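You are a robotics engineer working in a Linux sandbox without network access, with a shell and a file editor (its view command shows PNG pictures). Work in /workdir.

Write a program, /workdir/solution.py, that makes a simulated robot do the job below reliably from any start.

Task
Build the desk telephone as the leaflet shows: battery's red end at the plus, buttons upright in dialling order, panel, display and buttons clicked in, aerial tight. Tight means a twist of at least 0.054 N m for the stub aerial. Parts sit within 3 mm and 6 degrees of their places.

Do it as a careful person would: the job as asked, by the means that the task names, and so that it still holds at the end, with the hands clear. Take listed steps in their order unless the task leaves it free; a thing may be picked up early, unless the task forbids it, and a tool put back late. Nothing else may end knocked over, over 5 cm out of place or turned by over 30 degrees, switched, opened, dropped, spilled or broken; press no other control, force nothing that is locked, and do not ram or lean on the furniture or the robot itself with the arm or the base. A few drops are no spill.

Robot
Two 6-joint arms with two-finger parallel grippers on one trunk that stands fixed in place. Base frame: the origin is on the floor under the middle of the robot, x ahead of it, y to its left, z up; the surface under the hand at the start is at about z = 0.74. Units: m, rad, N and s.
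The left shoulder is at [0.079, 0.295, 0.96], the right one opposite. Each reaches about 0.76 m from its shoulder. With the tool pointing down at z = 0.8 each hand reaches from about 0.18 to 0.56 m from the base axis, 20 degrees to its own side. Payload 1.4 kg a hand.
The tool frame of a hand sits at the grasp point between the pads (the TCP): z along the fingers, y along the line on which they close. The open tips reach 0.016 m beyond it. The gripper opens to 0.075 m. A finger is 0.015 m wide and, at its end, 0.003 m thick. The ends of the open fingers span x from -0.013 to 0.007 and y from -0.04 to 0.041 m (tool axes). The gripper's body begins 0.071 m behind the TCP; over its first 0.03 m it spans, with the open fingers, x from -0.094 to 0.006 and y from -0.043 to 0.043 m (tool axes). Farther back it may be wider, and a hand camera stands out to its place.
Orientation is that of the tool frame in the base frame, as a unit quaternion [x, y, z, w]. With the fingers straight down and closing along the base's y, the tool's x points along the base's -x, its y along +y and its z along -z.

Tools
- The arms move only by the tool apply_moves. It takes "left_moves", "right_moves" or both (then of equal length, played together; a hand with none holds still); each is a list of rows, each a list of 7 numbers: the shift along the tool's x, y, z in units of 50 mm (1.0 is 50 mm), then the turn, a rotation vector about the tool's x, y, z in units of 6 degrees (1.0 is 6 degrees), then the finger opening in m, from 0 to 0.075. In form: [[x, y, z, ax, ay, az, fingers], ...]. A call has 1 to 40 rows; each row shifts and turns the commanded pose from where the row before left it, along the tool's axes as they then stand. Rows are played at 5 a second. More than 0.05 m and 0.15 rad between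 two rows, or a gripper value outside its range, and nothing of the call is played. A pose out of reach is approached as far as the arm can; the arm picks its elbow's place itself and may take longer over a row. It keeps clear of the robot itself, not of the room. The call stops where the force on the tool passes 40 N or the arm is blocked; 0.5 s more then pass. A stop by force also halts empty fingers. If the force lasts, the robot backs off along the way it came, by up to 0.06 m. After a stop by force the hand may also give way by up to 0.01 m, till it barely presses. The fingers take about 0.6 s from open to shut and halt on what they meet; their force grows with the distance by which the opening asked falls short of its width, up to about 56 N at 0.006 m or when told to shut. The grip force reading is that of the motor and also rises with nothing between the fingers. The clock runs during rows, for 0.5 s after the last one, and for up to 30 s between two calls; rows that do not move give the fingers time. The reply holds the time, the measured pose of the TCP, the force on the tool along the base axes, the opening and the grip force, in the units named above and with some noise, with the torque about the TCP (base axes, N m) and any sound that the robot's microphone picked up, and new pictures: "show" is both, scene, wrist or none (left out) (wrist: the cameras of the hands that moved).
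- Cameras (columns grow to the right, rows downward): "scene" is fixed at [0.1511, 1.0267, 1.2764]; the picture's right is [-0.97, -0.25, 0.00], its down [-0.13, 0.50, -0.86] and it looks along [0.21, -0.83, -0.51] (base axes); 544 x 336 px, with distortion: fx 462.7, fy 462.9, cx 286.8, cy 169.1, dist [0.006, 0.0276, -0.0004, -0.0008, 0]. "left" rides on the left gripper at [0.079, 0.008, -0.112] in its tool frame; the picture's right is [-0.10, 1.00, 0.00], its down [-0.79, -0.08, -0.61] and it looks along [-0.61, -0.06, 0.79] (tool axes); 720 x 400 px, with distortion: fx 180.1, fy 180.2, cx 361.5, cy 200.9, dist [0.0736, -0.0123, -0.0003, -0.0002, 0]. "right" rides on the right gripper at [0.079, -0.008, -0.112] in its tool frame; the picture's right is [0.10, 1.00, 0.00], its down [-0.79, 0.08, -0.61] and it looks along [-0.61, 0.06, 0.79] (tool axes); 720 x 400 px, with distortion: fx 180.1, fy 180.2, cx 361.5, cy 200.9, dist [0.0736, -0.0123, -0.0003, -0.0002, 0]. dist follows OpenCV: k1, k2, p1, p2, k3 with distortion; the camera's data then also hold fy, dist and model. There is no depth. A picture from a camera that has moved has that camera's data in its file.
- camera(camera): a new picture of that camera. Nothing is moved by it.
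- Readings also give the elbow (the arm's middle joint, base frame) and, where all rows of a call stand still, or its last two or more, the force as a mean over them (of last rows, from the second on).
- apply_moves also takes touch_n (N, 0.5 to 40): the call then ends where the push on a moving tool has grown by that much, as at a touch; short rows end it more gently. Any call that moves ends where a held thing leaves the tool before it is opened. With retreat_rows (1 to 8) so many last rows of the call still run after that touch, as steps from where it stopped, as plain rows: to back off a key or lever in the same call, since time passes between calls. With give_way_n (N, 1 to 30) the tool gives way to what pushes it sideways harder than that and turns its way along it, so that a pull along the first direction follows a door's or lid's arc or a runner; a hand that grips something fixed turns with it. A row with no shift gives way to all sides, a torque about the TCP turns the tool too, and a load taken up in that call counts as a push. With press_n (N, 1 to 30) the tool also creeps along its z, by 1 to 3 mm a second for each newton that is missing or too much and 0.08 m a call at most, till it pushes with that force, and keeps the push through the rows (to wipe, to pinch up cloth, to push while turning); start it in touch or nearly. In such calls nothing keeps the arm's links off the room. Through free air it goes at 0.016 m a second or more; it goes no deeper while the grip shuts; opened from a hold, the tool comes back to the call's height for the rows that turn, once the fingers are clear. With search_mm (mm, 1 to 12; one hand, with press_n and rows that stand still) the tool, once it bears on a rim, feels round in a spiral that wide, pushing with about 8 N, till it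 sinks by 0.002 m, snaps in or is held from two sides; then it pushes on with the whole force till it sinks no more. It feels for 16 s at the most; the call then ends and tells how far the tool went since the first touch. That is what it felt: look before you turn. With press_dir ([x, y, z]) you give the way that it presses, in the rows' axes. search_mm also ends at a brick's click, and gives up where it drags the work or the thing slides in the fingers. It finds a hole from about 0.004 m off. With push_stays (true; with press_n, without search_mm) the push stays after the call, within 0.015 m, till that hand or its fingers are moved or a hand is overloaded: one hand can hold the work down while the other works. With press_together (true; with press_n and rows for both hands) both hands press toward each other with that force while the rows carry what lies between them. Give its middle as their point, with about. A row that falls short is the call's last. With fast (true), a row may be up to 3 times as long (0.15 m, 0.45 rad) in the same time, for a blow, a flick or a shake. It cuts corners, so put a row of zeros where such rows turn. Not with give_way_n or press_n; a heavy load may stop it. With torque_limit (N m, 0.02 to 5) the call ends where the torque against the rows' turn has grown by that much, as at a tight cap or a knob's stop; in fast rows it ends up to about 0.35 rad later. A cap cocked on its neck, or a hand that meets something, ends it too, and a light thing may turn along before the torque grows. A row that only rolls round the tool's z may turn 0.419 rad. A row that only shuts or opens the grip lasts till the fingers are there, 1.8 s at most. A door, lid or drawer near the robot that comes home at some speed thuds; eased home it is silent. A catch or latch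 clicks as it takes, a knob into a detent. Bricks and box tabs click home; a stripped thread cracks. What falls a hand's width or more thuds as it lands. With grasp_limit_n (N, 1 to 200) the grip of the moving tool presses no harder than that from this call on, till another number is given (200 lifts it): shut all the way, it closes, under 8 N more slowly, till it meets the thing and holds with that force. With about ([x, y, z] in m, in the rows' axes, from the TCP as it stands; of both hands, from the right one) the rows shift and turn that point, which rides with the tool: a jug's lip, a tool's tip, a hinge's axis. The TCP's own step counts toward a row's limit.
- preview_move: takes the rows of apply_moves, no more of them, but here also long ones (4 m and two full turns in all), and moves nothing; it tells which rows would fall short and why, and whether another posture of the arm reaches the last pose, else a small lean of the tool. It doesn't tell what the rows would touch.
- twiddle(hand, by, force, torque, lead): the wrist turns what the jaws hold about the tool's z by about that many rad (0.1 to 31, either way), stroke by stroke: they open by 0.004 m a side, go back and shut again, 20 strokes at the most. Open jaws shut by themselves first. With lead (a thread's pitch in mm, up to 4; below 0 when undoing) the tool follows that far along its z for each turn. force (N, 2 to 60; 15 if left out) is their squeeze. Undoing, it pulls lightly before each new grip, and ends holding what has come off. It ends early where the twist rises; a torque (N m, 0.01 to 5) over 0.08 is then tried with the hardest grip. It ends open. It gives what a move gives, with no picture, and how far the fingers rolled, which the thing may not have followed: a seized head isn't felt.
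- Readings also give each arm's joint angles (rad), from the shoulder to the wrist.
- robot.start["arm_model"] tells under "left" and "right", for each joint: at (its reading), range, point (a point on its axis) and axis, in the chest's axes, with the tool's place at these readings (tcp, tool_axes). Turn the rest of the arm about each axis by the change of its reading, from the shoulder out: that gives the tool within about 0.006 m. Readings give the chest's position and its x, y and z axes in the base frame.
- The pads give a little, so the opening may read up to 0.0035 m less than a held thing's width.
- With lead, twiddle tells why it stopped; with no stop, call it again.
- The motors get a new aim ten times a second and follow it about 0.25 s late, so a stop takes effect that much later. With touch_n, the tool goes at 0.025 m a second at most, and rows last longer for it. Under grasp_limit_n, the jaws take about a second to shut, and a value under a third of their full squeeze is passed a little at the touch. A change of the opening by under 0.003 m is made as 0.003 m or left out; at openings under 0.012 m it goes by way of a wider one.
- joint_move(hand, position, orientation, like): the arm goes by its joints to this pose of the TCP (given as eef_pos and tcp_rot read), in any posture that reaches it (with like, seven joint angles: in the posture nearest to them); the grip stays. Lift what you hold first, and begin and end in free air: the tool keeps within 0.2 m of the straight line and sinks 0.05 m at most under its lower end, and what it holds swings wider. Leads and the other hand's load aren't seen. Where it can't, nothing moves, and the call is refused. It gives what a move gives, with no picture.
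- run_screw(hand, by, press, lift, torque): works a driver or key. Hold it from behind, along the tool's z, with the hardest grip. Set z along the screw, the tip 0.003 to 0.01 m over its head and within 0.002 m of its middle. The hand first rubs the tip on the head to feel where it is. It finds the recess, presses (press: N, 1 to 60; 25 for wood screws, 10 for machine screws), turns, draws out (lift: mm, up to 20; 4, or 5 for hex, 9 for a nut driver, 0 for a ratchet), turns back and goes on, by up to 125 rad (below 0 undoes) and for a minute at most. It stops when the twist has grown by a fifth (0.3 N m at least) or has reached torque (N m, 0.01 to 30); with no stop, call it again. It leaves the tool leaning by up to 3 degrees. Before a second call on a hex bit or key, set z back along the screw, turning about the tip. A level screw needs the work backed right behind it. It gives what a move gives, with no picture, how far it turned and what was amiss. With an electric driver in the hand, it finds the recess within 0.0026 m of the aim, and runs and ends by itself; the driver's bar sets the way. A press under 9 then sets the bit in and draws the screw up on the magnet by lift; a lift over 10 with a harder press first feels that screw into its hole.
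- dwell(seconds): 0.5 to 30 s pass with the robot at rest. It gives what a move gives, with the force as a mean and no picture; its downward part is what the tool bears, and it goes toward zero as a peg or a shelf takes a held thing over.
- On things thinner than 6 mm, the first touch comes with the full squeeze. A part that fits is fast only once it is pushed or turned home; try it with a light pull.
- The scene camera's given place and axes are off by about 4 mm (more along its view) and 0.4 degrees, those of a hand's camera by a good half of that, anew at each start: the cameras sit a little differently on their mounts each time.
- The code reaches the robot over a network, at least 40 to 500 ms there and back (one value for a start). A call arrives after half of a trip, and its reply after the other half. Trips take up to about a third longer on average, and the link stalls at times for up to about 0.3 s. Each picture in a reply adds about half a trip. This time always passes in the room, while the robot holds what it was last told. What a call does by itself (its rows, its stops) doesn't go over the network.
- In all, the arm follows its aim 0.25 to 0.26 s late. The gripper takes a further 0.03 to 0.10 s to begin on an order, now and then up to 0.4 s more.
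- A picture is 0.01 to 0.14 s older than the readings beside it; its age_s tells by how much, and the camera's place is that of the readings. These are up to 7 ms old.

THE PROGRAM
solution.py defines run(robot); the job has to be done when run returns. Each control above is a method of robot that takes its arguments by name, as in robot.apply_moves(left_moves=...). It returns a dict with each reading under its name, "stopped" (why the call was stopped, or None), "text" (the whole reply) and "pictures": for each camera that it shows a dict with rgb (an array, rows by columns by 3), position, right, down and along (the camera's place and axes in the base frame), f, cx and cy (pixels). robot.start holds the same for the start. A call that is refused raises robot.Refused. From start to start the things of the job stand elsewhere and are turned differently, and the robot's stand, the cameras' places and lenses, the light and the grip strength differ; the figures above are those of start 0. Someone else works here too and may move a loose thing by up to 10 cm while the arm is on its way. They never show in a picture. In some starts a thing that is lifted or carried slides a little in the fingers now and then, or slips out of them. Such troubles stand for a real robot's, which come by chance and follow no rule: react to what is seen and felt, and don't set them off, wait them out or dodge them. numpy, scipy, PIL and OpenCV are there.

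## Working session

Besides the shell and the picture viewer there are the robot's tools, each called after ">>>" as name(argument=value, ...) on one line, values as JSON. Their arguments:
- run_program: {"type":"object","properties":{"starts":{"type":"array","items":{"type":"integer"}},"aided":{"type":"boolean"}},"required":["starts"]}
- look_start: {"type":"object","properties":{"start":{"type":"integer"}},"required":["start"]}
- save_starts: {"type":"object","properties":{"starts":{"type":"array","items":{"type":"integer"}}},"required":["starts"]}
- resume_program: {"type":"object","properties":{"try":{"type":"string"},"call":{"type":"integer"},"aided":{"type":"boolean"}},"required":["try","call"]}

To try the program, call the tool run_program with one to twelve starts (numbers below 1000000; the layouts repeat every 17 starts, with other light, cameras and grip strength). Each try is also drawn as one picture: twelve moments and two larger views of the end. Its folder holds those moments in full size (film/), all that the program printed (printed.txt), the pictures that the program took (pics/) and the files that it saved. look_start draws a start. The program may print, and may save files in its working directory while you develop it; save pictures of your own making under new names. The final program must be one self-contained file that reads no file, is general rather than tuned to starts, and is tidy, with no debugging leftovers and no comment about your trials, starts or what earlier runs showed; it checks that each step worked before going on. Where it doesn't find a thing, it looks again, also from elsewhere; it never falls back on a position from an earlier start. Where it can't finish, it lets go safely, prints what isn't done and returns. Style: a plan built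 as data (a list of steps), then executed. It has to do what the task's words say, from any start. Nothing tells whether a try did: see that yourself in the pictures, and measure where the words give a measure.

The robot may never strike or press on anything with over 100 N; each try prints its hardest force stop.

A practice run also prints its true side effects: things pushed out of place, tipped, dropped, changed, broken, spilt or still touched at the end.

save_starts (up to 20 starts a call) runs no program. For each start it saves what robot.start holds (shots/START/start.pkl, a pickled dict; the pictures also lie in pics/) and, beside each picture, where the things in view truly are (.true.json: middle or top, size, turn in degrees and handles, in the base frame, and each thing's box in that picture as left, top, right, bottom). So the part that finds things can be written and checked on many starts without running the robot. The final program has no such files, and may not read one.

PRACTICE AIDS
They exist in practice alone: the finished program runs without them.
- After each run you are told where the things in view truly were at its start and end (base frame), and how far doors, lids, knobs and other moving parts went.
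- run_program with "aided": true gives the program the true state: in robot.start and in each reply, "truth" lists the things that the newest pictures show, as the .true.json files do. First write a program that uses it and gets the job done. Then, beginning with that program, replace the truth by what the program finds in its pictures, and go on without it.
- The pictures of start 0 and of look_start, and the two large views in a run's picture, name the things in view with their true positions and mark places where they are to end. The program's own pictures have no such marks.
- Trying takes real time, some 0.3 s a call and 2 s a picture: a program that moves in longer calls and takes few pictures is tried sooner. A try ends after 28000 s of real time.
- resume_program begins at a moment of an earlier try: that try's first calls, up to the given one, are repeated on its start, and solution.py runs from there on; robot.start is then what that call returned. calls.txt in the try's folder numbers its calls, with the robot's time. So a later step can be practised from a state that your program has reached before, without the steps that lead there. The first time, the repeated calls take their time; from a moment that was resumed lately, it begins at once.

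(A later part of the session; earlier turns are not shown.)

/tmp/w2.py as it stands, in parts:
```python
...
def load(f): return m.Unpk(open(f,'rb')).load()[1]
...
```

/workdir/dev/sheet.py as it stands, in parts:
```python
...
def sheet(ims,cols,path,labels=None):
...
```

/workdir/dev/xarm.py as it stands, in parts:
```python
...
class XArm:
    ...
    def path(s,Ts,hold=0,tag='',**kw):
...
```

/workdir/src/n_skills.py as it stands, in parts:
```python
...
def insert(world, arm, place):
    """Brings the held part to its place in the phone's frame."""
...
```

View /tmp/a.png

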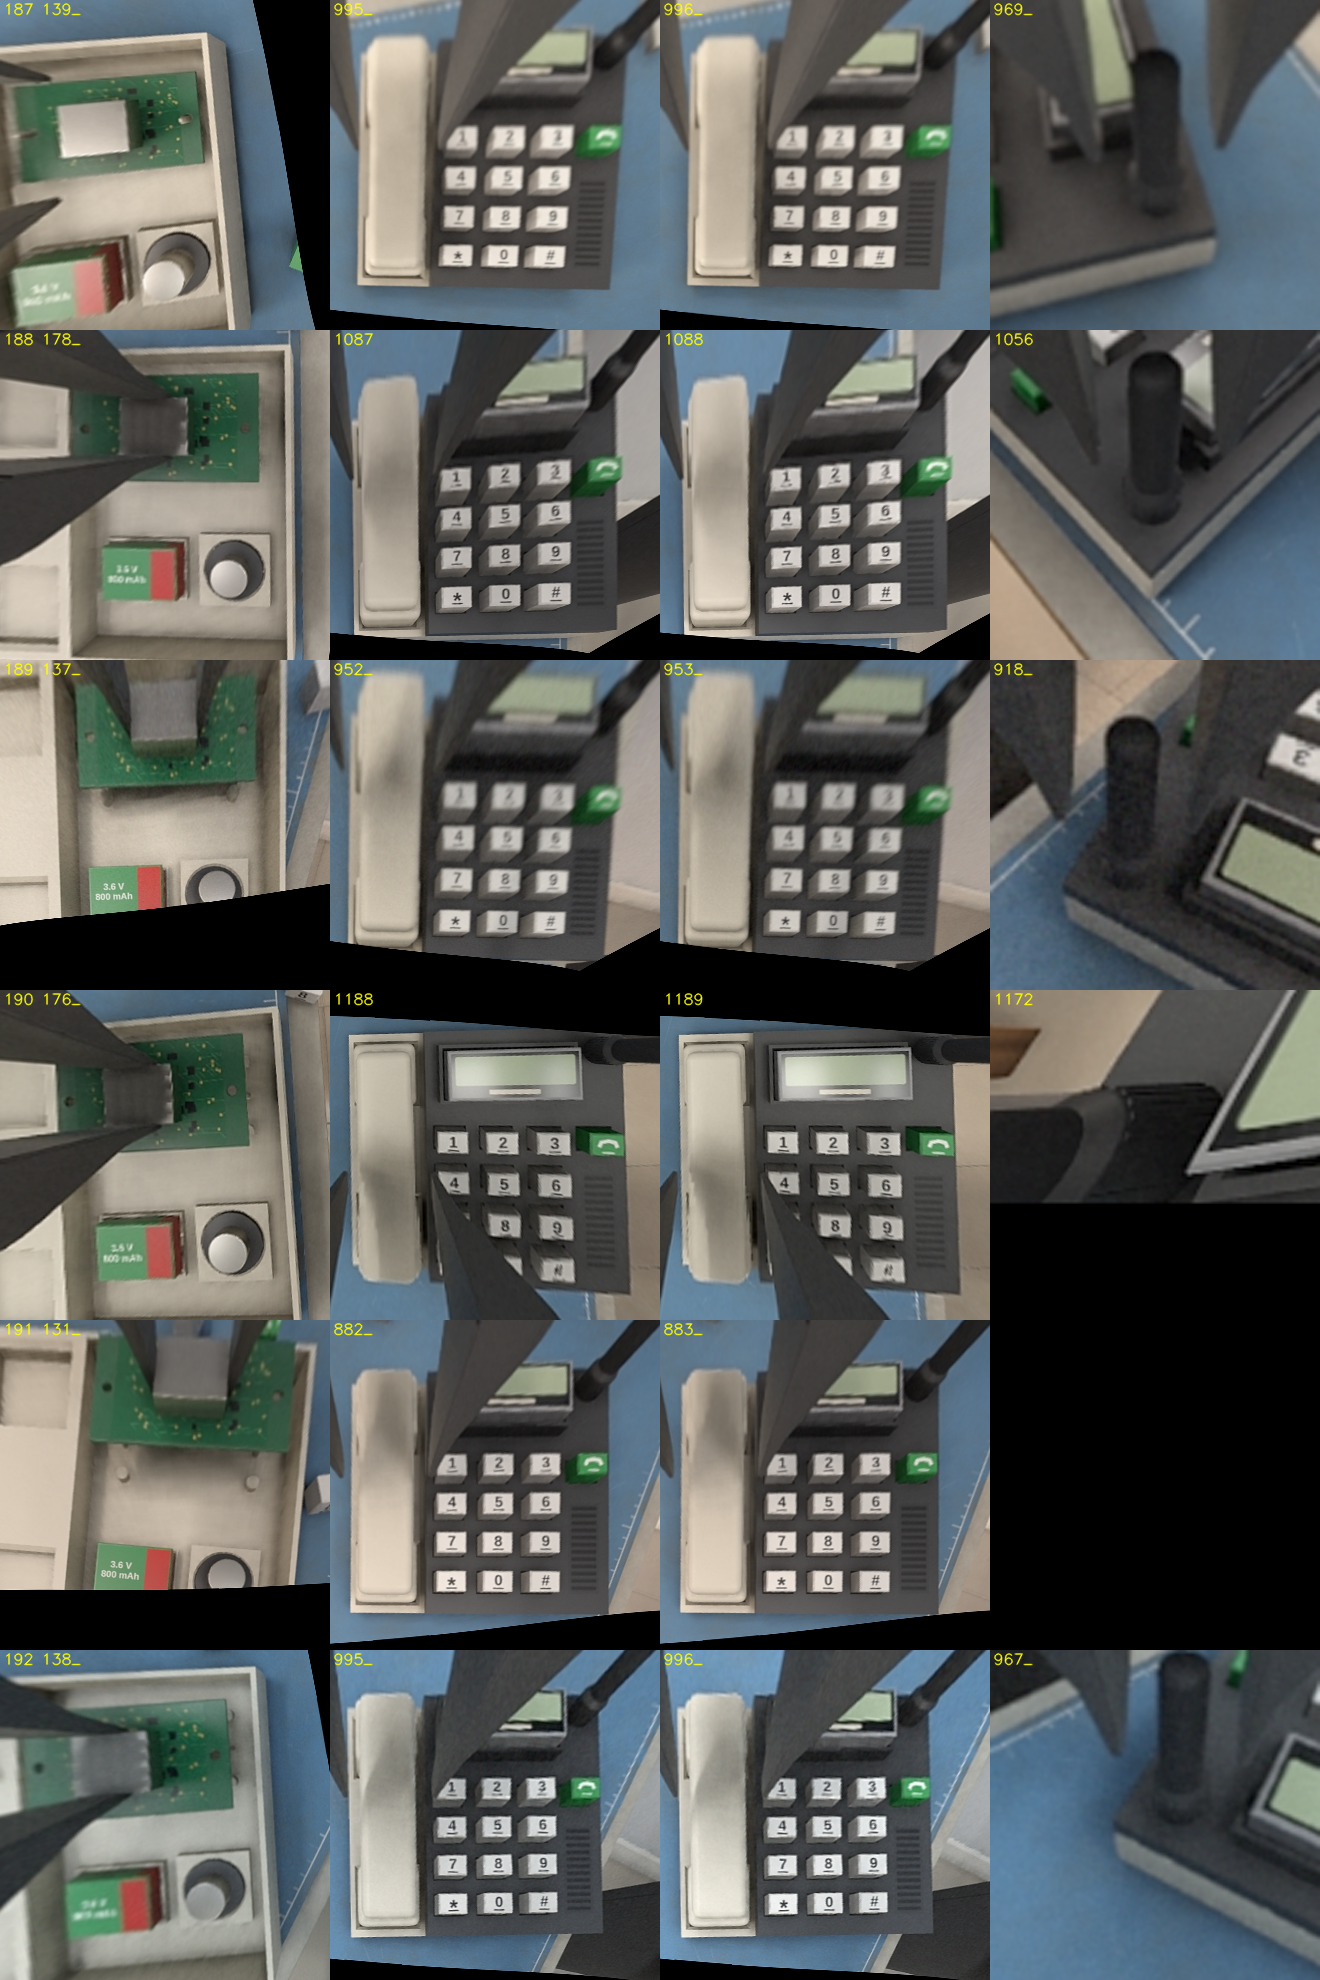

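```bash
cd /workdir && grep -n -i -E "passed its limit|force on the tool" runs/084_start187/calls.txt | cut -c1-300; tail -n 130 runs/084_start187/calls.txt | cut -c1-220
```

```text
808 1643.3 s apply_moves
809 1644.8 s apply_moves
810 1649.6 s apply_moves
811 1650.5 s apply_moves
812 1653.1 s apply_moves
813 1654.0 s apply_moves
814 1655.9 s apply_moves
815 1664.5 s apply_moves
816 1666.0 s apply_moves
817 1670.7 s apply_moves
818 1671.6 s apply_moves
819 1673.6 s apply_moves
820 1682.1 s apply_moves
821 1683.6 s apply_moves
822 1688.3 s apply_moves
823 1689.2 s apply_moves
824 1691.2 s apply_moves
825 1699.7 s apply_moves
826 1701.2 s apply_moves
827 1705.9 s apply_moves
828 1706.8 s apply_moves
829 1708.8 s apply_moves
830 1717.3 s apply_moves
831 1718.8 s apply_moves
832 1723.5 s apply_moves
833 1724.5 s apply_moves
834 1726.4 s apply_moves
835 1734.9 s apply_moves
836 1736.5 s apply_moves
837 1741.2 s apply_moves
838 1742.1 s apply_moves
839 1744.7 s apply_moves
840 1745.6 s apply_moves
841 1747.6 s apply_moves
842 1756.2 s apply_moves
843 1757.7 s apply_moves
844 1762.4 s apply_moves
845 1763.3 s apply_moves
846 1765.3 s apply_moves
847 1773.7 s apply_moves
848 1775.3 s apply_moves
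849 1780.1 s apply_moves
850 1781.0 s apply_moves
851 1783.6 s apply_moves
852 1784.5 s apply_moves
853 1787.0 s apply_moves
854 1788.0 s apply_moves
855 1789.9 s apply_moves
856 1798.4 s apply_moves
857 1799.9 s apply_moves
858 1804.7 s apply_moves
859 1805.6 s apply_moves
860 1808.2 s apply_moves
861 1809.1 s apply_moves
862 1811.7 s apply_moves
863 1812.6 s apply_moves
864 1815.2 s apply_moves
865 1816.1 s apply_moves
866 1818.1 s apply_moves
867 1827.3 s apply_moves
868 1828.8 s apply_moves
869 1831.9 s apply_moves
870 1832.8 s apply_moves
871 1835.7 s apply_moves
872 1836.5 s apply_moves
873 1839.1 s apply_moves
874 1840.0 s apply_moves
875 1842.6 s apply_moves
876 1843.5 s apply_moves
877 1845.5 s apply_moves
878 1847.1 s apply_moves
879 1848.6 s apply_moves
880 1850.9 s apply_moves
881 1851.8 s apply_moves
882 1855.2 s apply_moves
883 1856.7 s apply_moves
884 1857.7 s apply_moves
885 1862.5 s apply_moves
886 1863.4 s apply_moves
887 1865.0 s apply_moves
888 1866.5 s apply_moves
889 1868.9 s apply_moves
890 1869.9 s apply_moves
891 1872.5 s apply_moves
892 1873.4 s apply_moves
893 1875.4 s apply_moves
894 1876.7 s apply_moves
895 1878.1 s apply_moves
896 1880.5 s apply_moves
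897 1881.4 s apply_moves
898 1884.0 s apply_moves
899 1884.9 s apply_moves
900 1886.9 s apply_moves
901 1888.2 s apply_moves
902 1889.7 s apply_moves
903 1892.1 s apply_moves
904 1893.0 s apply_moves
905 1895.6 s apply_moves
906 1896.5 s apply_moves
907 1898.4 s apply_moves
908 1899.9 s apply_moves
909 1901.4 s apply_moves
910 1902.6 s apply_moves
911 1906.3 s apply_moves
912 1907.2 s apply_moves
913 1908.8 s apply_moves
914 1910.2 s apply_moves
915 1911.9 s apply_moves
916 1912.8 s apply_moves
917 1913.9 s apply_moves
918 1917.5 s apply_moves
919 1918.4 s apply_moves
920 1920.0 s apply_moves
921 1920.9 s apply_moves
922 1923.5 s apply_moves
923 1925.9 s apply_moves
924 1927.2 s apply_moves
925 1928.7 s apply_moves
926 1930.2 s apply_moves
927 1931.8 s apply_moves
928 1932.7 s apply_moves
929 1934.3 s apply_moves
930 1935.7 s apply_moves
931 1936.7 s apply_moves
932 1937.6 s apply_moves
933 1939.0 s apply_moves
934 1940.8 s apply_moves
935 1941.8 s apply_moves
936 1945.0 s apply_moves
937 1946.3 s apply_moves
```

View /workdir/runs/084_start187/film.png

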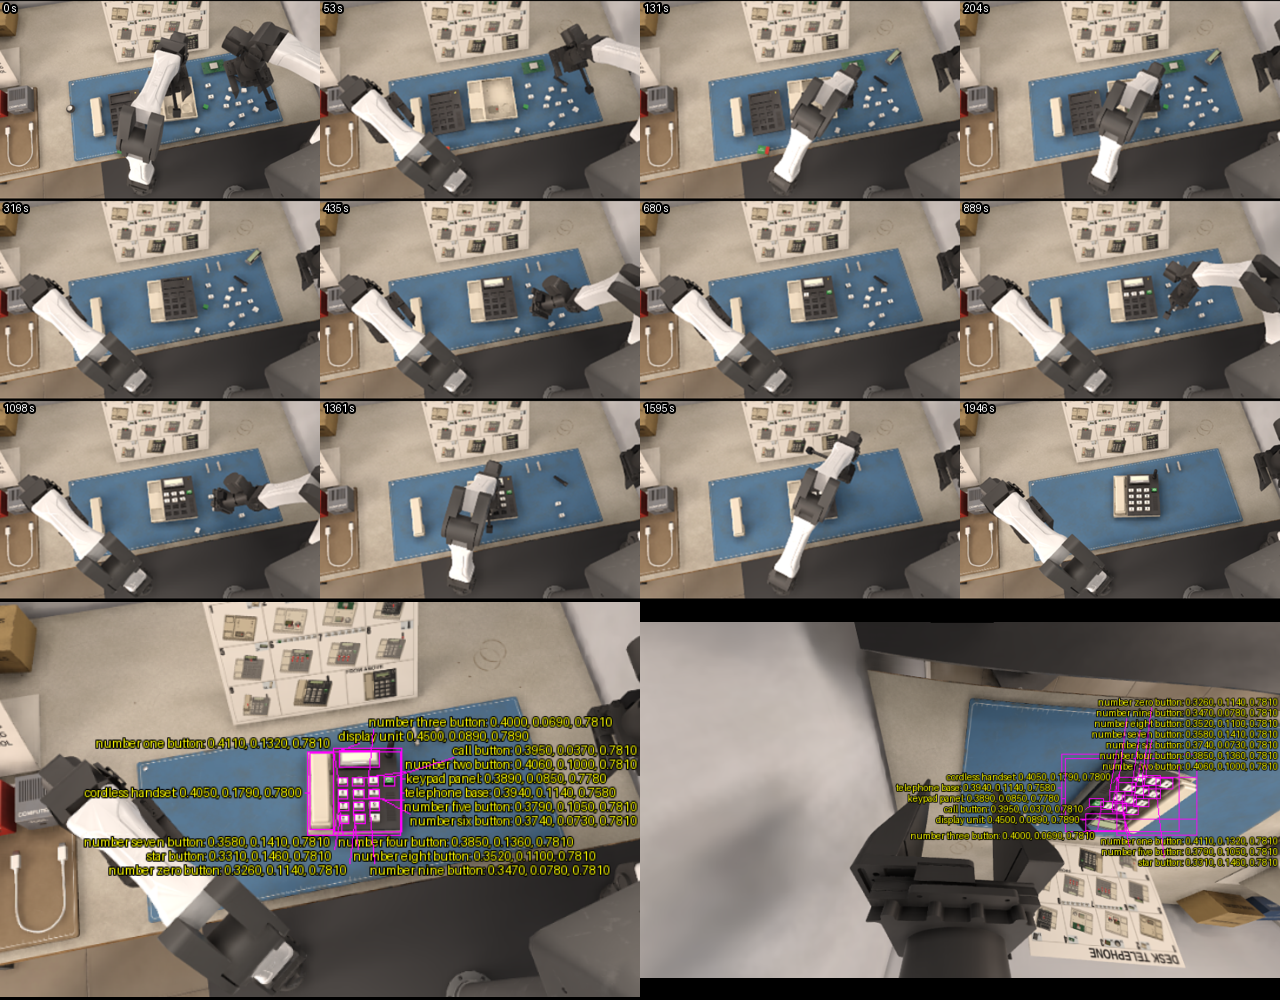

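```bash
cd /workdir && sed -n 2560,2860p solution.py
```

```text
        views.append(view)


def press_on(world, part):
    """Presses on a part in its seat with the shut fingertips, but no longer than till something clicks.

    Once buttons stand in the middle of the panel, it is pressed by way of one of them.
    """
    latched, button = world.sounds.latched, world.parts["button 2"]
    touched = button if part.kind is PANEL and button.fitted else part
    arms, poses = list(world.arms.values()), world.phone.T @ touched.seat @ touched.spot @ SPOT.twins
    reliefs = [world.relief(arm, but=[part]) for arm in arms]
    costs = np.array([effort(world, arm, relief, SPOT, poses, 0.0, True) for arm, relief in zip(arms, reliefs)])
    if not np.isfinite(costs.min()):
        raise Trouble(f"no hand can press on the {part.name}")
    a, twin, grip = np.unravel_index(costs.argmin(), costs.shape)
    arm, touch = arms[a], inverse(world.phone.T) @ poses[twin] @ SPOT.tools[grip]
    clear_way(world, arm)
    arm.opening = 0.0
    world.travel(arm, shift(z=HOVER) @ world.phone.T @ touch)
    for force in (part.push + 4, part.push + 11):
        world.look(arm)
        arm.step(shift(z=0.012) @ world.phone.T @ touch)
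        arm.settle(shift(z=0.007) @ world.phone.T @ touch, 1.5, 3)
        arm.step(shift(z=-0.006) @ arm.T)
        arm.press(force)
        arm.lift(HOVER)
        if world.sounds.latched > latched:
            return


def click_in(world, part):
    """Presses on a part till it clicks, and on the fitted ones too if one of them may have come loose instead."""
    for suspect in [part] + world.latching() * world.sounds.popped:
        press_on(world, suspect)
        if world.sounds.clicked:
            return
    part.forget_sign()
    raise Trouble(f"the {part.name} does not click in")


def secure(world):
    """Presses on one fitted part after another till as many have clicked again as were heard to come loose."""
    parts = world.latching()
    world.sounds.clear()
    for part in parts:
        if world.sounds.latched < len(parts):
            account(world)
            press_on(world, part)
            world.sounds.clear()
    if world.sounds.latched < len(parts):
        raise Trouble("a part that has come loose does not click in again")


def widest_stroke(world, aerial):
    """The arm that has most room to turn the aerial, and its tool's poses in the phone's frame, in clockwise order."""
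    arms, seats = list(world.arms.values()), (world.phone.T @ aerial.seat)[None]
    costs = np.array([stroke_efforts(world, arm, world.relief(arm), seats)[:, 0] for arm in arms])
    if not np.isfinite(costs.min()):
        raise Trouble("no hand can turn the aerial")
    a, span, twin = np.unravel_index(costs.argmin(), costs.shape)
    first = aerial.seat @ AERIAL.twins[::-1][twin]
    return arms[a], [first @ spin("z", -degrees) @ AERIAL.tools[0] for degrees in np.arange(0, SPANS[span] + 1, 2.5)]


def stroke(world, arm, tools, lag):
    """Grips the aerial afresh and turns it slowly through the tool's poses, but no farther than till it is tight.

    The open fingers first run up through a few of the poses, so that the joints' friction is steady when the twist is
    felt. `lag`, by which the aim has to lead there, is kept up to date. Returns how far (rad) the aerial has turned,
    and whether the twist stopped it.
    """
    phone = world.phone

    def aims(poses):
        return [nudge(arm.calibration.reading(phone.T @ tool), lag) for tool in poses]

    for _ in range(4):
        turn = wrap(yaw_of(arm.T) - yaw_of(phone.T @ tools[0]))
        arm.command(aims([tools[0] @ spin("z", -share * turn) for share in (0.75, 0.5, 0.25)] + tools[:RUN_UP + 1]))
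        world.look(arm)
        error = arm.error(phone.T @ tools[RUN_UP], (0, 0, TIP))
        if np.linalg.norm(error * [1, 1, 0.5]) < 0.002:
            break
        lag[:3] += 0.8 * error
    arm.set_fingers(0, 4)
    if abs(arm.width - AERIAL.widths[0]) > 0.004:
        raise Trouble("the fingers missed the aerial")
    start, stopped = arm.T, False
    try:
        arm.command(aims(tools[RUN_UP + 1:]), torque_limit=TIGHT)
    except Halted:
        stopped = "torque" in str(arm.reply["stopped"])
    turned = wrap(yaw_of(start) - yaw_of(arm.T)) * DEG
    arm.set_fingers(AERIAL.widths[0] + 0.018)
    return turned, stopped


def screw_on(world):
    """Turns the aerial down on its stud, stroke by stroke, till several fresh grips in a row can turn it no farther."""
    aerial, phone = world.parts["aerial"], world.phone
    if world.sounds.popped:
        secure(world)
    account(world)
    arm, tools = widest_stroke(world, aerial)
    rise, middle = shift(z=headroom(aerial, aerial.seat, tools[0])), tools[len(tools) // 2]
    clear_way(world, arm)
    arm.opening = AERIAL.widths[0] + 0.03
    world.travel(arm, rise @ phone.T @ middle)
    world.look(arm)
    arm.step(rise @ phone.T @ middle)
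    arm.step(phone.T @ middle)
    lag, balks = gap(arm.aim, arm.read), 0
    for _ in range(15 + 600 // (len(tools) - RUN_UP)):
        turned, stopped = stroke(world, arm, tools, lag)
        aerial.screwed += turned
        if world.sounds.popped and not world.daring:
            arm.lift(rise[2, 3])
            raise Trouble("a part has come loose")
        balks = balks + 1 if stopped and turned < 0.2 else 0
        if balks >= (3 if aerial.screwed > THREAD - 1 else 6):
            return arm.lift(rise[2, 3])
    raise Trouble("the aerial does not come tight")


def put_aside(world, arm):
    """Sets the held part down at the nearest free place, or else where it was taken from."""
    part = arm.held
    arm.lift(0.025)
    tool, part.T = part.T @ inverse(arm.hold), arm.T @ arm.hold
    places = free_places(world, world.relief(None), part)
    if len(places):
        costs, grips = toppling(part.kind, effort(world, arm, world.relief(arm), part.kind, places, 0.012))
        costs = costs[:, arm.grip] + np.linalg.norm(places[:, :2, 3] - part.T[:2, 3], axis=1)
        if np.isfinite(costs.min()):
            tool = places[costs.argmin()] @ part.kind.tools[grips[costs.argmin(), arm.grip]]
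    set_down(world, arm, tool)


def recover(world):
    """Frees the hands after trouble: what they still hold is set down, and what they have lost counts as astray."""
    for arm in world.arms.values():
        if arm.held and world.sounds.clicked:
            let_go(world, arm, 0.007)
        elif arm.holding:
            put_aside(world, arm)
        elif arm.held:
            part, arm.held = arm.held, None
            part.fallen = True
            part.lose(apply(arm.T @ arm.hold, part.shape.middle))
        if arm.T[2, 3] < MAT_TOP + 0.1:
            arm.ease()
            arm.set_fingers(max(arm.opening, arm.width + 0.008))
            arm.lift(0.04)


# ---------------------------------------------------------------- the job

def place_base(world):
    """Sets the base where the hands get at all its seats."""
    account(world)
    base, goal = world.phone, bench_place(world)
    for _ in range(4 * (goal is not None)):
        hop = first_hop(world, base, goal, False)
        take(world, base, hop)
        set_down(world, hop.arm, hop.end @ base.kind.tools[hop.grip if hop.release is None else hop.release])
        account(world)
        if hop.release is None:
            return


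def seat_part(world, name):
    """Brings a part into its seat, by way of as many fresh grips as that takes.

    A button's sides are easily mistaken, so one that has lain aslant or needs many grips is sought afresh.
    """
    for count in range(1, 9):
        account(world)
        if world.parts[name].kind is BUTTON:
            study(world, name)
        part = world.parts[name]
        try:
            hop = first_hop(world, part, world.phone.T @ part.seat)
        except Stuck:
            if part.perched or not turn_in_place(world, part):
                dislodge(world, part)
            continue
        place = inverse(world.phone.T) @ hop.end
        take(world, part, hop)
        if hop.release is None:
            insert(world, hop.arm, place)
            if part.push:
                hop.arm.press(part.push)
            return leave(world, part, hop.arm)
        doubtful = part.kind is BUTTON and (part.perched or count % 3 == 0)
        set_down(world, hop.arm, hop.end @ part.kind.tools[hop.release])
        if doubtful:
            part.lose(part.middle)
    raise Trouble(f"the {name} does not come to lie as it is needed")


def fit(world, name):
    """Seats a part and, if it is of the sort that clicks in, sees that it does. Once it has, it is left alone."""
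    if not (world.parts[name].push and world.sounds.clicked):
        seat_part(world, name)
    part = world.parts[name]
    if part.push and not world.sounds.clicked:
        click_in(world, part)
    world.join(part)


def withdraw(world):
    recover(world)
    for arm in world.arms.values():
        world.travel(arm, RESTS[arm.side])


Step = collections.namedtuple("Step", "title action arguments", defaults=[()])
PLAN = [Step("find the mat", World.find_mat), Step("find the parts", survey), Step("set the base in place", place_base),
        *(Step(f"fit the {name}", fit, (name,)) for name in ("speaker", "battery", "board", "panel", "display")),
        *(Step(f"fit button {key}", fit, ("button " + key,)) for key in ["call", *"123456789*0#"]),
        Step("stand the aerial on its stud", fit, ("aerial",)), Step("screw the aerial tight", screw_on),
        Step("lay the handset in its cradle", fit, ("handset",)), Step("see that all is still clicked in", secure),
        Step("take the hands clear", withdraw)]


def carry_out(world, step):
    """Tries a step a few times, freeing the hands in between, whatever has gone wrong. Returns whether it is done."""
    for attempt in range(12):
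        world.daring = min(attempt // 3, 2)
        try:
            if attempt:
                recover(world)
            step.action(world, *step.arguments)
            return True
        except Exception as trouble:
            print(f"Trouble on the way to {step.title}: {trouble}.")
    return False


def run(robot):
    world = World(robot)
    for done, step in enumerate(PLAN):
        if not carry_out(world, step):
            carry_out(world, PLAN[-1])
            print("Not done:", "; ".join(step.title for step in PLAN[done:]))
            return
    print("The telephone is built.")
```

```bash
cd /workdir && sed -n 770,812p runs/084_start187/calls.txt | cut -c1-100 | tr '\n' ';'; echo; ls runs/084_start187/pics/*.png | sed 's/.*\///' | sort -n | tail -n 60 | tr '\n' ' '; echo; cat dev/sheet.py; python - <<'E'
import json,glob
fs=sorted(glob.glob('/workdir/runs/084_start187/pics/*.json'),key=lambda f:int(f.split('/')[-1].split('_')[0]))
for f in fs[-50:]:
    d=json.load(open(f)); print(f.split('/')[-1], [round(x,3) for x in d['position']], [round(x,2) for x in d['along']], d.get('t'))
E
```

```text
770 1547.6 s apply_moves;771 1549.9 s apply_moves;772 1552.2 s apply_moves;773 1554.5 s apply_moves;774 1555.9 s apply_moves;775 1557.4 s apply_moves;776 1558.3 s apply_moves;777 1560.0 s apply_moves;778 1561.5 s apply_moves;779 1562.9 s apply_moves;780 1563.8 s apply_moves;781 1568.7 s apply_moves;782 1569.7 s apply_moves;783 1571.2 s apply_moves;784 1572.7 s apply_moves;785 1575.9 s apply_moves;786 1576.8 s apply_moves;787 1579.4 s apply_moves;788 1580.3 s apply_moves;789 1583.0 s apply_moves;790 1584.1 s apply_moves;791 1586.1 s apply_moves;792 1594.6 s apply_moves;793 1596.2 s apply_moves;794 1600.9 s apply_moves;795 1601.8 s apply_moves;796 1604.4 s apply_moves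;797 1605.3 s apply_moves;798 1608.0 s apply_moves;799 1609.0 s apply_moves;800 1610.9 s apply_moves;801 1619.4 s apply_moves;802 1620.9 s apply_moves;803 1625.7 s apply_moves;804 1626.6 s apply_moves;805 1629.2 s apply_moves;806 1630.1 s apply_moves;807 1632.1 s apply_moves;808 1643.3 s apply_moves;809 1644.8 s apply_moves;810 1649.6 s apply_moves;811 1650.5 s apply_moves;812 1653.1 s apply_moves;
783_right.png 790_right.png 793_right.png 798_right.png 799_right.png 801_right.png 805_right.png 808_right.png 814_right.png 815_right.png 818_left.png 823_left.png 826_left.png 828_left.png 835_left.png 839_left.png 841_left.png 845_left.png 847_left.png 849_left.png 855_left.png 857_left.png 859_left.png 864_left.png 866_left.png 871_left.png 873_left.png 878_left.png 884_left.png 889_left.png 894_left.png 899_left.png 901_left.png 906_left.png 912_left.png 914_left.png 916_left.png 921_left.png 923_left.png 925_left.png 927_left.png 932_left.png 934_left.png 936_left.png 938_left.png 943_left.png 948_left.png 953_left.png 955_left.png 960_left.png 962_left.png 967_left.png 969_left.png 975_left.png 979_left.png 982_left.png 984_left.png 991_left.png 995_left.png 996_left.png 
import pickle,cv2,numpy as np
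def pics(run):
    out=[]
    for tag,side,cp,cR,r in pickle.load(open(f'/workdir/runs/{run}/log.pkl','rb')):
        if side in r.get('pictures',{}): out.append((tag,side,r))
    return out
def sheet(ims,cols,path,labels=None):
    h=max(i.shape[0] for i in ims);w=max(i.shape[1] for i in ims)
    rows=-(-len(ims)//cols);S=np.zeros((rows*h,cols*w,3),np.uint8)
    for k,i in enumerate(ims):
        i=np.ascontiguousarray(i[...,::-1] if i.ndim==3 else np.dstack([i]*3))
        if labels is not None: cv2.putText(i,str(labels[k]),(3,14),0,0.5,(0,255,255),1,cv2.LINE_AA)
        S[k//cols*h:k//cols*h+i.shape[0],k%cols*w:k%cols*w+i.shape[1]]=i
    cv2.imwrite(path,S)
818_left.json [0.466, -0.016, 0.964] [-0.52, -0.37, -0.77] None
823_left.json [0.469, -0.017, 0.907] [-0.55, -0.34, -0.77] None
826_left.json [0.375, 0.007, 0.969] [0.53, 0.29, -0.8] None
828_left.json [0.375, 0.004, 0.956] [0.54, 0.29, -0.79] None
835_left.json [0.375, 0.005, 0.946] [0.54, 0.29, -0.79] None
839_left.json [0.378, 0.009, 0.996] [0.54, 0.3, -0.79] None
841_left.json [0.425, 0.128, 0.991] [0.16, -0.65, -0.74] None
845_left.json [0.375, 0.095, 0.937] [0.52, -0.4, -0.76] None
847_left.json [0.379, 0.093, 0.941] [0.53, -0.4, -0.75] None
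849_left.json [0.376, 0.095, 0.939] [0.52, -0.4, -0.75] None
855_left.json [0.376, 0.096, 0.939] [0.53, -0.4, -0.75] None
857_left.json [0.374, 0.095, 0.938] [0.52, -0.4, -0.75] None
859_left.json [0.376, 0.092, 0.941] [0.53, -0.4, -0.75] None
864_left.json [0.377, 0.093, 0.941] [0.52, -0.4, -0.75] None
866_left.json [0.376, 0.094, 0.938] [0.52, -0.4, -0.75] None
871_left.json [0.375, 0.094, 0.938] [0.52, -0.4, -0.75] None
873_left.json [0.375, 0.091, 0.94] [0.52, -0.41, -0.75] None
878_left.json [0.375, 0.09, 0.94] [0.52, -0.41, -0.75] None
884_left.json [0.375, 0.091, 0.937] [0.51, -0.41, -0.76] None
889_left.json [0.375, 0.09, 0.939] [0.52, -0.41, -0.75] None
894_left.json [0.376, 0.089, 0.939] [0.52, -0.41, -0.75] None
899_left.json [0.374, 0.089, 0.937] [0.51, -0.41, -0.76] None
901_left.json [0.377, 0.089, 0.941] [0.51, -0.41, -0.76] None
906_left.json [0.377, 0.088, 0.942] [0.51, -0.42, -0.75] None
912_left.json [0.381, 0.085, 0.943] [0.51, -0.42, -0.75] None
914_left.json [0.378, 0.088, 0.938] [0.5, -0.41, -0.76] None
916_left.json [0.379, 0.087, 0.94] [0.51, -0.42, -0.75] None
921_left.json [0.38, 0.087, 0.942] [0.51, -0.42, -0.75] None
923_left.json [0.377, 0.087, 0.936] [0.5, -0.41, -0.76] None
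925_left.json [0.382, 0.087, 0.943] [0.51, -0.42, -0.75] None
927_left.json [0.377, 0.089, 0.937] [0.5, -0.41, -0.76] None
932_left.json [0.379, 0.083, 0.945] [0.52, -0.41, -0.75] None
934_left.json [0.383, 0.073, 0.938] [0.5, -0.42, -0.76] None
936_left.json [0.384, 0.071, 0.94] [0.51, -0.42, -0.76] None
938_left.json [0.381, 0.073, 0.938] [0.5, -0.41, -0.77] None
943_left.json [0.383, 0.073, 0.945] [0.5, -0.42, -0.76] None
948_left.json [0.388, -0.034, 0.998] [0.48, 0.37, -0.8] None
953_left.json [0.411, -0.052, 0.951] [0.3, 0.5, -0.81] None
955_left.json [0.409, -0.051, 0.952] [0.3, 0.5, -0.81] None
960_left.json [0.409, -0.051, 0.952] [0.28, 0.51, -0.82] None
962_left.json [0.411, -0.051, 0.951] [0.28, 0.51, -0.82] None
967_left.json [0.412, -0.05, 0.952] [0.27, 0.51, -0.82] None
969_left.json [0.414, -0.051, 0.951] [0.27, 0.51, -0.82] None
975_left.json [0.271, 0.46, 0.926] [0.64, -0.06, -0.76] None
979_left.json [0.28, 0.468, 0.886] [0.65, -0.07, -0.76] None
982_left.json [0.318, 0.2, 0.925] [0.62, -0.21, -0.76] None
984_left.json [0.322, 0.2, 0.914] [0.63, -0.2, -0.75] None
991_left.json [0.322, 0.202, 0.9] [0.62, -0.2, -0.75] None
995_left.json [0.318, 0.201, 0.94] [0.62, -0.2, -0.76] None
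996_left.json [0.318, 0.201, 0.94] [0.62, -0.2, -0.76] None
```

```bash
cd /workdir && python - <<'E'
import sys,cv2,numpy as np
sys.path.insert(0,'dev'); from sheet import sheet
ks=[845,878,906,921,927,932,934,936,938,943,948,953,960,967,969]
ims=[]
for k in ks:
    im=cv2.imread(f'runs/084_start187/pics/{k}_left.png')[...,::-1]
    c=im[60:260,240:480]
    ims.append((255*(cv2.resize(c,None,fx=1.8,fy=1.8,interpolation=cv2.INTER_CUBIC)/255.)**.7).astype(np.uint8))
sheet(ims,4,'/tmp/b.png',ks)
E
```

```text
(no output)
```

View /tmp/b.png

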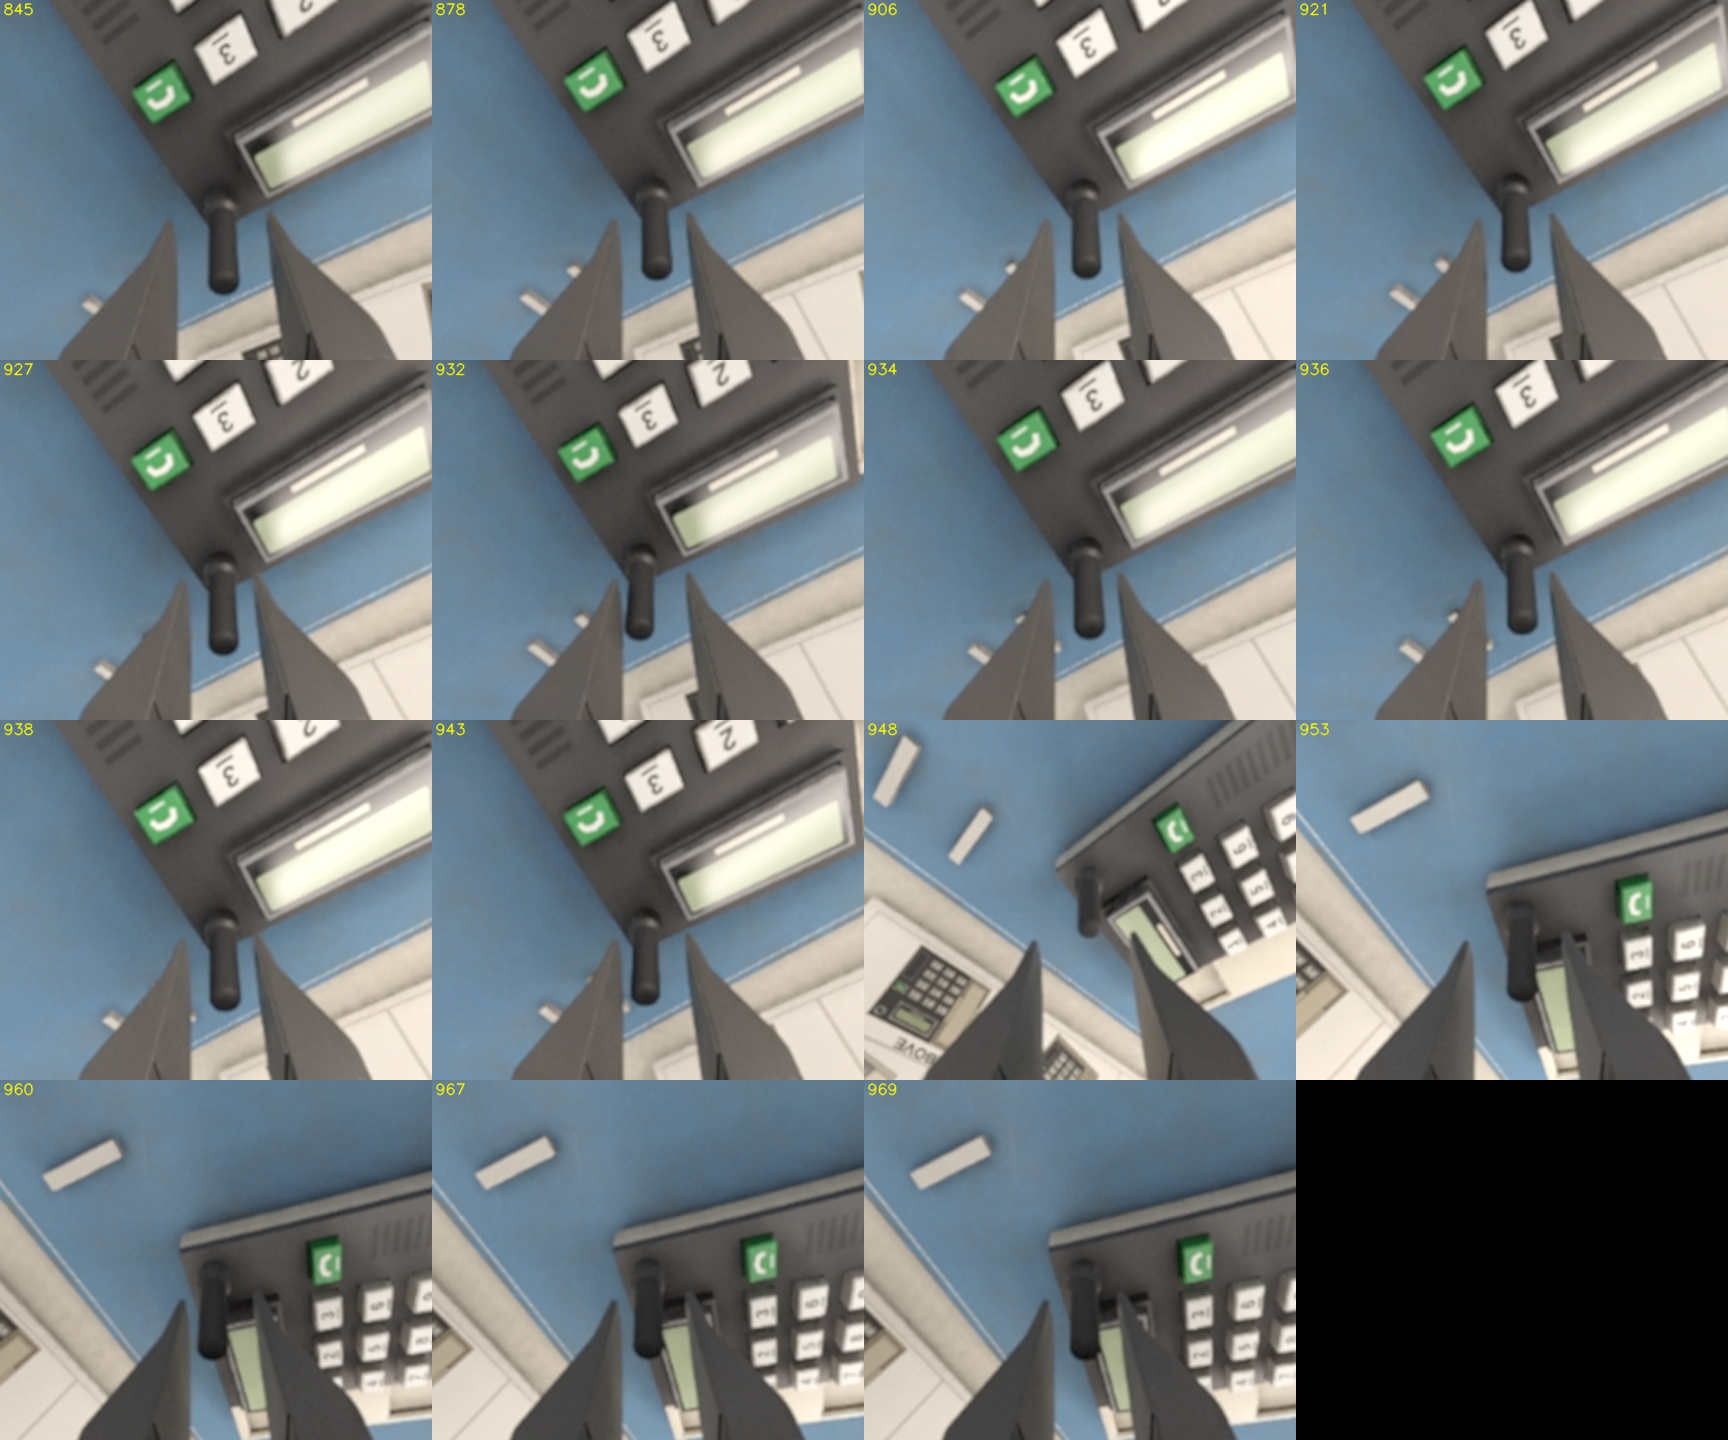

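>>> run_program(starts=[193,194,195,196,197])

```text
start 193: the program ran to its end; ended at 1648 s after 814 calls; force stops 0; side effects: none; picture: runs/085_start193/film.png
truly, at the start (base frame, m): telephone base middle [0.365, 0.08, 0.758], turned -90.0 degrees; phone cell pack middle [0.465, 0.479, 0.752], turned 137.0 degrees; round loudspeaker middle [0.211, 0.513, 0.753], turned -23.0 degrees; main circuit board middle [0.498, -0.125, 0.759], turned -90.0 degrees; cordless handset middle [0.334, 0.402, 0.764], turned 92.0 degrees; keypad panel middle [0.365, 0.28, 0.758], turned -90.0 degrees; display unit middle [0.479, -0.312, 0.755], turned 9.0 degrees; number one button middle [0.258, -0.236, 0.754], turned -94.0 degrees; number two button middle [0.362, -0.132, 0.754], turned -86.0 degrees; number three button middle [0.258, -0.132, 0.754], turned -91.0 degrees; number four button middle [0.362, -0.236, 0.754], turned -89.0 degrees; number five button middle [0.31, -0.132, 0.754], turned -97.0 degrees; number six button middle [0.43, -0.088, 0.753], turned 103.0 degrees; call button middle [0.28, -0.039, 0.753], turned 12.0 degrees; number seven button middle [0.362, -0.184, 0.754], turned -96.0 degrees; number eight button middle [0.202, -0.107, 0.752], turned -43.0 degrees
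truly, at the end (base frame, m): telephone base middle [0.394, 0.045, 0.758], turned -136.0 degrees; cordless handset middle [0.44, 0.091, 0.78], turned 44.0 degrees; keypad panel middle [0.373, 0.025, 0.778], turned -136.0 degrees; display unit middle [0.425, -0.009, 0.789], turned -136.0 degrees; number one button middle [0.419, 0.05, 0.781], turned -136.0 degrees; number two button middle [0.396, 0.027, 0.781], turned -136.0 degrees; number three button middle [0.373, 0.005, 0.781], turned -137.0 degrees; number four button middle [0.4, 0.069, 0.781], turned -136.0 degrees; number five button middle [0.377, 0.047, 0.781], turned -136.0 degrees; number six button middle [0.354, 0.025, 0.781], turned -136.0 degrees; call button middle [0.349, -0.017, 0.781], turned -136.0 degrees; number seven button middle [0.381, 0.088, 0.781], turned -136.0 degrees; number eight button middle [0.358, 0.066, 0.781], turned -135.0 degrees; number nine button middle [0.335, 0.044, 0.781], turned -135.0 degrees; star button middle [0.362, 0.108, 0.781], turned -136.0 degrees; number zero button middle [0.339, 0.086, 0.781], turned -136.0 degrees
Trouble on the way to set the base in place: the base is not where it was.
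Looking for the base.
Looking for the button 8.
The telephone is built.

start 194: the program ran to its end; ended at 1938 s after 894 calls; force stops 0; side effects: none; picture: runs/085_start194/film.png
truly, at the start (base frame, m): telephone base middle [0.465, 0.03, 0.758], turned -90.0 degrees; phone cell pack middle [0.353, 0.434, 0.752], turned 20.0 degrees; round loudspeaker middle [0.321, 0.265, 0.753], turned 138.0 degrees; main circuit board middle [0.598, -0.175, 0.759], turned -90.0 degrees; cordless handset middle [0.585, 0.386, 0.764], turned 40.0 degrees; keypad panel middle [0.465, 0.23, 0.758], turned -90.0 degrees; display unit middle [0.384, -0.387, 0.755], turned 102.0 degrees; number one button middle [0.358, -0.286, 0.754], turned -94.0 degrees; number two button middle [0.448, -0.191, 0.753], turned -43.0 degrees; number three button middle [0.361, -0.2, 0.753], turned 95.0 degrees; number four button middle [0.496, -0.261, 0.753], turned 149.0 degrees; number five button middle [0.41, -0.182, 0.754], turned -97.0 degrees; number six button middle [0.519, -0.115, 0.753], turned 15.0 degrees; call button middle [0.384, -0.135, 0.753], turned 172.0 degrees; number seven button middle [0.488, -0.219, 0.753], turned 172.0 degrees; number eight button middle [0.306, -0.047, 0.753], turned -41.0 degrees
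truly, at the end (base frame, m): telephone base middle [0.434, -0.017, 0.758], turned -143.0 degrees; cordless handset middle [0.487, 0.023, 0.78], turned 37.0 degrees; keypad panel middle [0.411, -0.034, 0.778], turned -143.0 degrees; display unit middle [0.458, -0.074, 0.789], turned -143.0 degrees; number one button middle [0.459, -0.015, 0.781], turned -144.0 degrees; number two button middle [0.434, -0.035, 0.781], turned -143.0 degrees; number three button middle [0.408, -0.054, 0.781], turned -143.0 degrees; number four button middle [0.443, 0.006, 0.781], turned -143.0 degrees; number five button middle [0.417, -0.013, 0.781], turned -143.0 degrees; number six button middle [0.392, -0.032, 0.781], turned -142.0 degrees; call button middle [0.383, -0.073, 0.781], turned -142.0 degrees; number seven button middle [0.426, 0.028, 0.781], turned -142.0 degrees; number eight button middle [0.401, 0.008, 0.781], turned -142.0 degrees; number nine button middle [0.375, -0.011, 0.781], turned -142.0 degrees; star button middle [0.41, 0.049, 0.781], turned -143.0 degrees; number zero button middle [0.384, 0.03, 0.781], turned -143.0 degrees
Trouble on the way to fit button call: the button call sits badly in the fingers.
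Trouble on the way to fit button call: the button call sits badly in the fingers.
The telephone is built.

start 195: the program ran to its end; ended at 1866 s after 867 calls; force stops 0; side effects: none; picture: runs/085_start195/film.png
truly, at the start (base frame, m): telephone base middle [0.44, -0.032, 0.758], turned -176.0 degrees; phone cell pack middle [0.395, 0.295, 0.752], turned -51.0 degrees; round loudspeaker middle [0.495, 0.417, 0.751], turned 0.0 degrees; main circuit board middle [0.648, -0.225, 0.759], turned -90.0 degrees; cordless handset middle [0.515, 0.298, 0.764], turned -90.0 degrees; keypad panel middle [0.515, 0.18, 0.758], turned -90.0 degrees; display unit middle [0.625, -0.35, 0.755], turned -75.0 degrees; number one button middle [0.408, -0.336, 0.754], turned -94.0 degrees; number two button middle [0.512, -0.232, 0.754], turned -86.0 degrees; number three button middle [0.424, -0.22, 0.753], turned -33.0 degrees; number four button middle [0.546, -0.328, 0.753], turned 2.0 degrees; number five button middle [0.46, -0.232, 0.754], turned -97.0 degrees; number six button middle [0.589, -0.149, 0.753], turned -163.0 degrees; call button middle [0.46, -0.18, 0.754], turned -87.0 degrees; number seven button middle [0.5, -0.28, 0.753], turned 111.0 degrees; number eight button middle [0.362, -0.177, 0.753], turned -82.0 degrees
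truly, at the end (base frame, m): telephone base middle [0.438, -0.032, 0.758], turned -178.0 degrees; cordless handset middle [0.504, -0.03, 0.78], turned -178.0 degrees; keypad panel middle [0.409, -0.033, 0.778], turned -178.0 degrees; display unit middle [0.425, -0.092, 0.789], turned -178.0 degrees; number one button middle [0.459, -0.045, 0.781], turned -178.0 degrees; number two button middle [0.427, -0.046, 0.781], turned -178.0 degrees; number three button middle [0.395, -0.047, 0.781], turned -178.0 degrees; number four button middle [0.458, -0.018, 0.781], turned -178.0 degrees; number five button middle [0.426, -0.019, 0.781], turned -178.0 degrees; number six button middle [0.394, -0.02, 0.781], turned -178.0 degrees; call button middle [0.363, -0.049, 0.781], turned -178.0 degrees; number seven button middle [0.457, 0.009, 0.781], turned -177.0 degrees; number eight button middle [0.425, 0.008, 0.781], turned -178.0 degrees; number nine button middle [0.393, 0.007, 0.781], turned -178.0 degrees; star button middle [0.456, 0.036, 0.781], turned -178.0 degrees; number zero button middle [0.424, 0.035, 0.781], turned -178.0 degrees
Looking for the display.
The telephone is built.

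start 196: the program ran to its end; ended at 1722 s after 930 calls; force stops 0; side effects: none; picture: runs/085_start196/film.png
truly, at the start (base frame, m): telephone base middle [0.402, 0.018, 0.758], turned -174.0 degrees; phone cell pack middle [0.42, 0.43, 0.752], turned 89.0 degrees; round loudspeaker middle [0.312, 0.471, 0.751], turned -34.0 degrees; main circuit board middle [0.598, -0.175, 0.759], turned -90.0 degrees; cordless handset middle [0.465, 0.348, 0.764], turned -90.0 degrees; keypad panel middle [0.465, 0.23, 0.758], turned -90.0 degrees; display unit middle [0.599, -0.399, 0.755], turned 71.0 degrees; number one button middle [0.375, -0.274, 0.753], turned -61.0 degrees; number two button middle [0.462, -0.182, 0.754], turned -86.0 degrees; number three button middle [0.358, -0.182, 0.754], turned -91.0 degrees; number four button middle [0.462, -0.286, 0.754], turned -89.0 degrees; number five button middle [0.41, -0.182, 0.754], turned -97.0 degrees; number six button middle [0.535, -0.156, 0.753], turned 40.0 degrees; call button middle [0.423, -0.106, 0.753], turned -170.0 degrees; number seven button middle [0.462, -0.234, 0.754], turned -96.0 degrees; number eight button middle [0.322, -0.153, 0.753], turned 119.0 degrees
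truly, at the end (base frame, m): telephone base middle [0.404, 0.004, 0.758], turned -82.0 degrees; cordless handset middle [0.396, 0.07, 0.78], turned -82.0 degrees; keypad panel middle [0.408, -0.025, 0.778], turned -82.0 degrees; display unit middle [0.466, -0.003, 0.789], turned -82.0 degrees; number one button middle [0.415, 0.027, 0.781], turned -82.0 degrees; number two button middle [0.419, -0.005, 0.781], turned -83.0 degrees; number three button middle [0.424, -0.037, 0.781], turned -82.0 degrees; number four button middle [0.388, 0.023, 0.781], turned -82.0 degrees; number five button middle [0.393, -0.009, 0.781], turned -82.0 degrees; number six button middle [0.397, -0.04, 0.781], turned -82.0 degrees; call button middle [0.428, -0.068, 0.781], turned -82.0 degrees; number seven button middle [0.362, 0.02, 0.781], turned -83.0 degrees; number eight button middle [0.366, -0.012, 0.781], turned -82.0 degrees; number nine button middle [0.37, -0.044, 0.781], turned -82.0 degrees; star button middle [0.335, 0.016, 0.781], turned -83.0 degrees; number zero button middle [0.339, -0.016, 0.781], turned -82.0 degrees
Trouble on the way to fit the display: the right arm can't reach there.
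Looking for the display.
Looking for the display.
Trouble on the way to fit button call: the button call sits badly in the fingers.
The telephone is built.

start 197: the program ran to its end; ended at 1746 s after 891 calls; force stops 0; side effects: none; picture: runs/085_start197/film.png
truly, at the start (base frame, m): telephone base middle [0.537, 0.127, 0.758], turned -156.0 degrees; phone cell pack middle [0.344, 0.19, 0.752], turned -86.0 degrees; round loudspeaker middle [0.36, 0.52, 0.753], turned 74.0 degrees; main circuit board middle [0.598, -0.075, 0.759], turned -90.0 degrees; cordless handset middle [0.539, 0.538, 0.762], turned 12.0 degrees; keypad panel middle [0.465, 0.33, 0.758], turned -90.0 degrees; display unit middle [0.569, -0.279, 0.755], turned -39.0 degrees; number one button middle [0.348, -0.175, 0.753], turned -110.0 degrees; number two button middle [0.462, -0.082, 0.754], turned -86.0 degrees; number three button middle [0.358, -0.082, 0.754], turned -91.0 degrees; number four button middle [0.474, -0.212, 0.753], turned 77.0 degrees; number five button middle [0.41, -0.082, 0.754], turned -97.0 degrees; number six button middle [0.514, -0.03, 0.754], turned -82.0 degrees; call button middle [0.396, -0.027, 0.753], turned 70.0 degrees; number seven button middle [0.462, -0.134, 0.754], turned -96.0 degrees; number eight button middle [0.313, -0.062, 0.753], turned 121.0 degrees
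truly, at the end (base frame, m): telephone base middle [0.479, 0.159, 0.758], turned -179.0 degrees; cordless handset middle [0.546, 0.159, 0.78], turned -179.0 degrees; keypad panel middle [0.45, 0.158, 0.778], turned -179.0 degrees; display unit middle [0.465, 0.098, 0.789], turned -179.0 degrees; number one button middle [0.5, 0.145, 0.781], turned -179.0 degrees; number two button middle [0.468, 0.144, 0.781], turned -179.0 degrees; number three button middle [0.436, 0.144, 0.781], turned -179.0 degrees; number four button middle [0.5, 0.172, 0.781], turned -179.0 degrees; number five button middle [0.468, 0.171, 0.781], turned -179.0 degrees; number six button middle [0.436, 0.171, 0.781], turned -179.0 degrees; call button middle [0.404, 0.143, 0.781], turned -178.0 degrees; number seven button middle [0.499, 0.199, 0.781], turned -179.0 degrees; number eight button middle [0.467, 0.198, 0.781], turned -179.0 degrees; number nine button middle [0.435, 0.198, 0.781], turned -179.0 degrees; star button middle [0.499, 0.226, 0.781], turned -180.0 degrees; number zero button middle [0.467, 0.225, 0.781], turned -179.0 degrees
Looking for the button 1.
The telephone is built.
```

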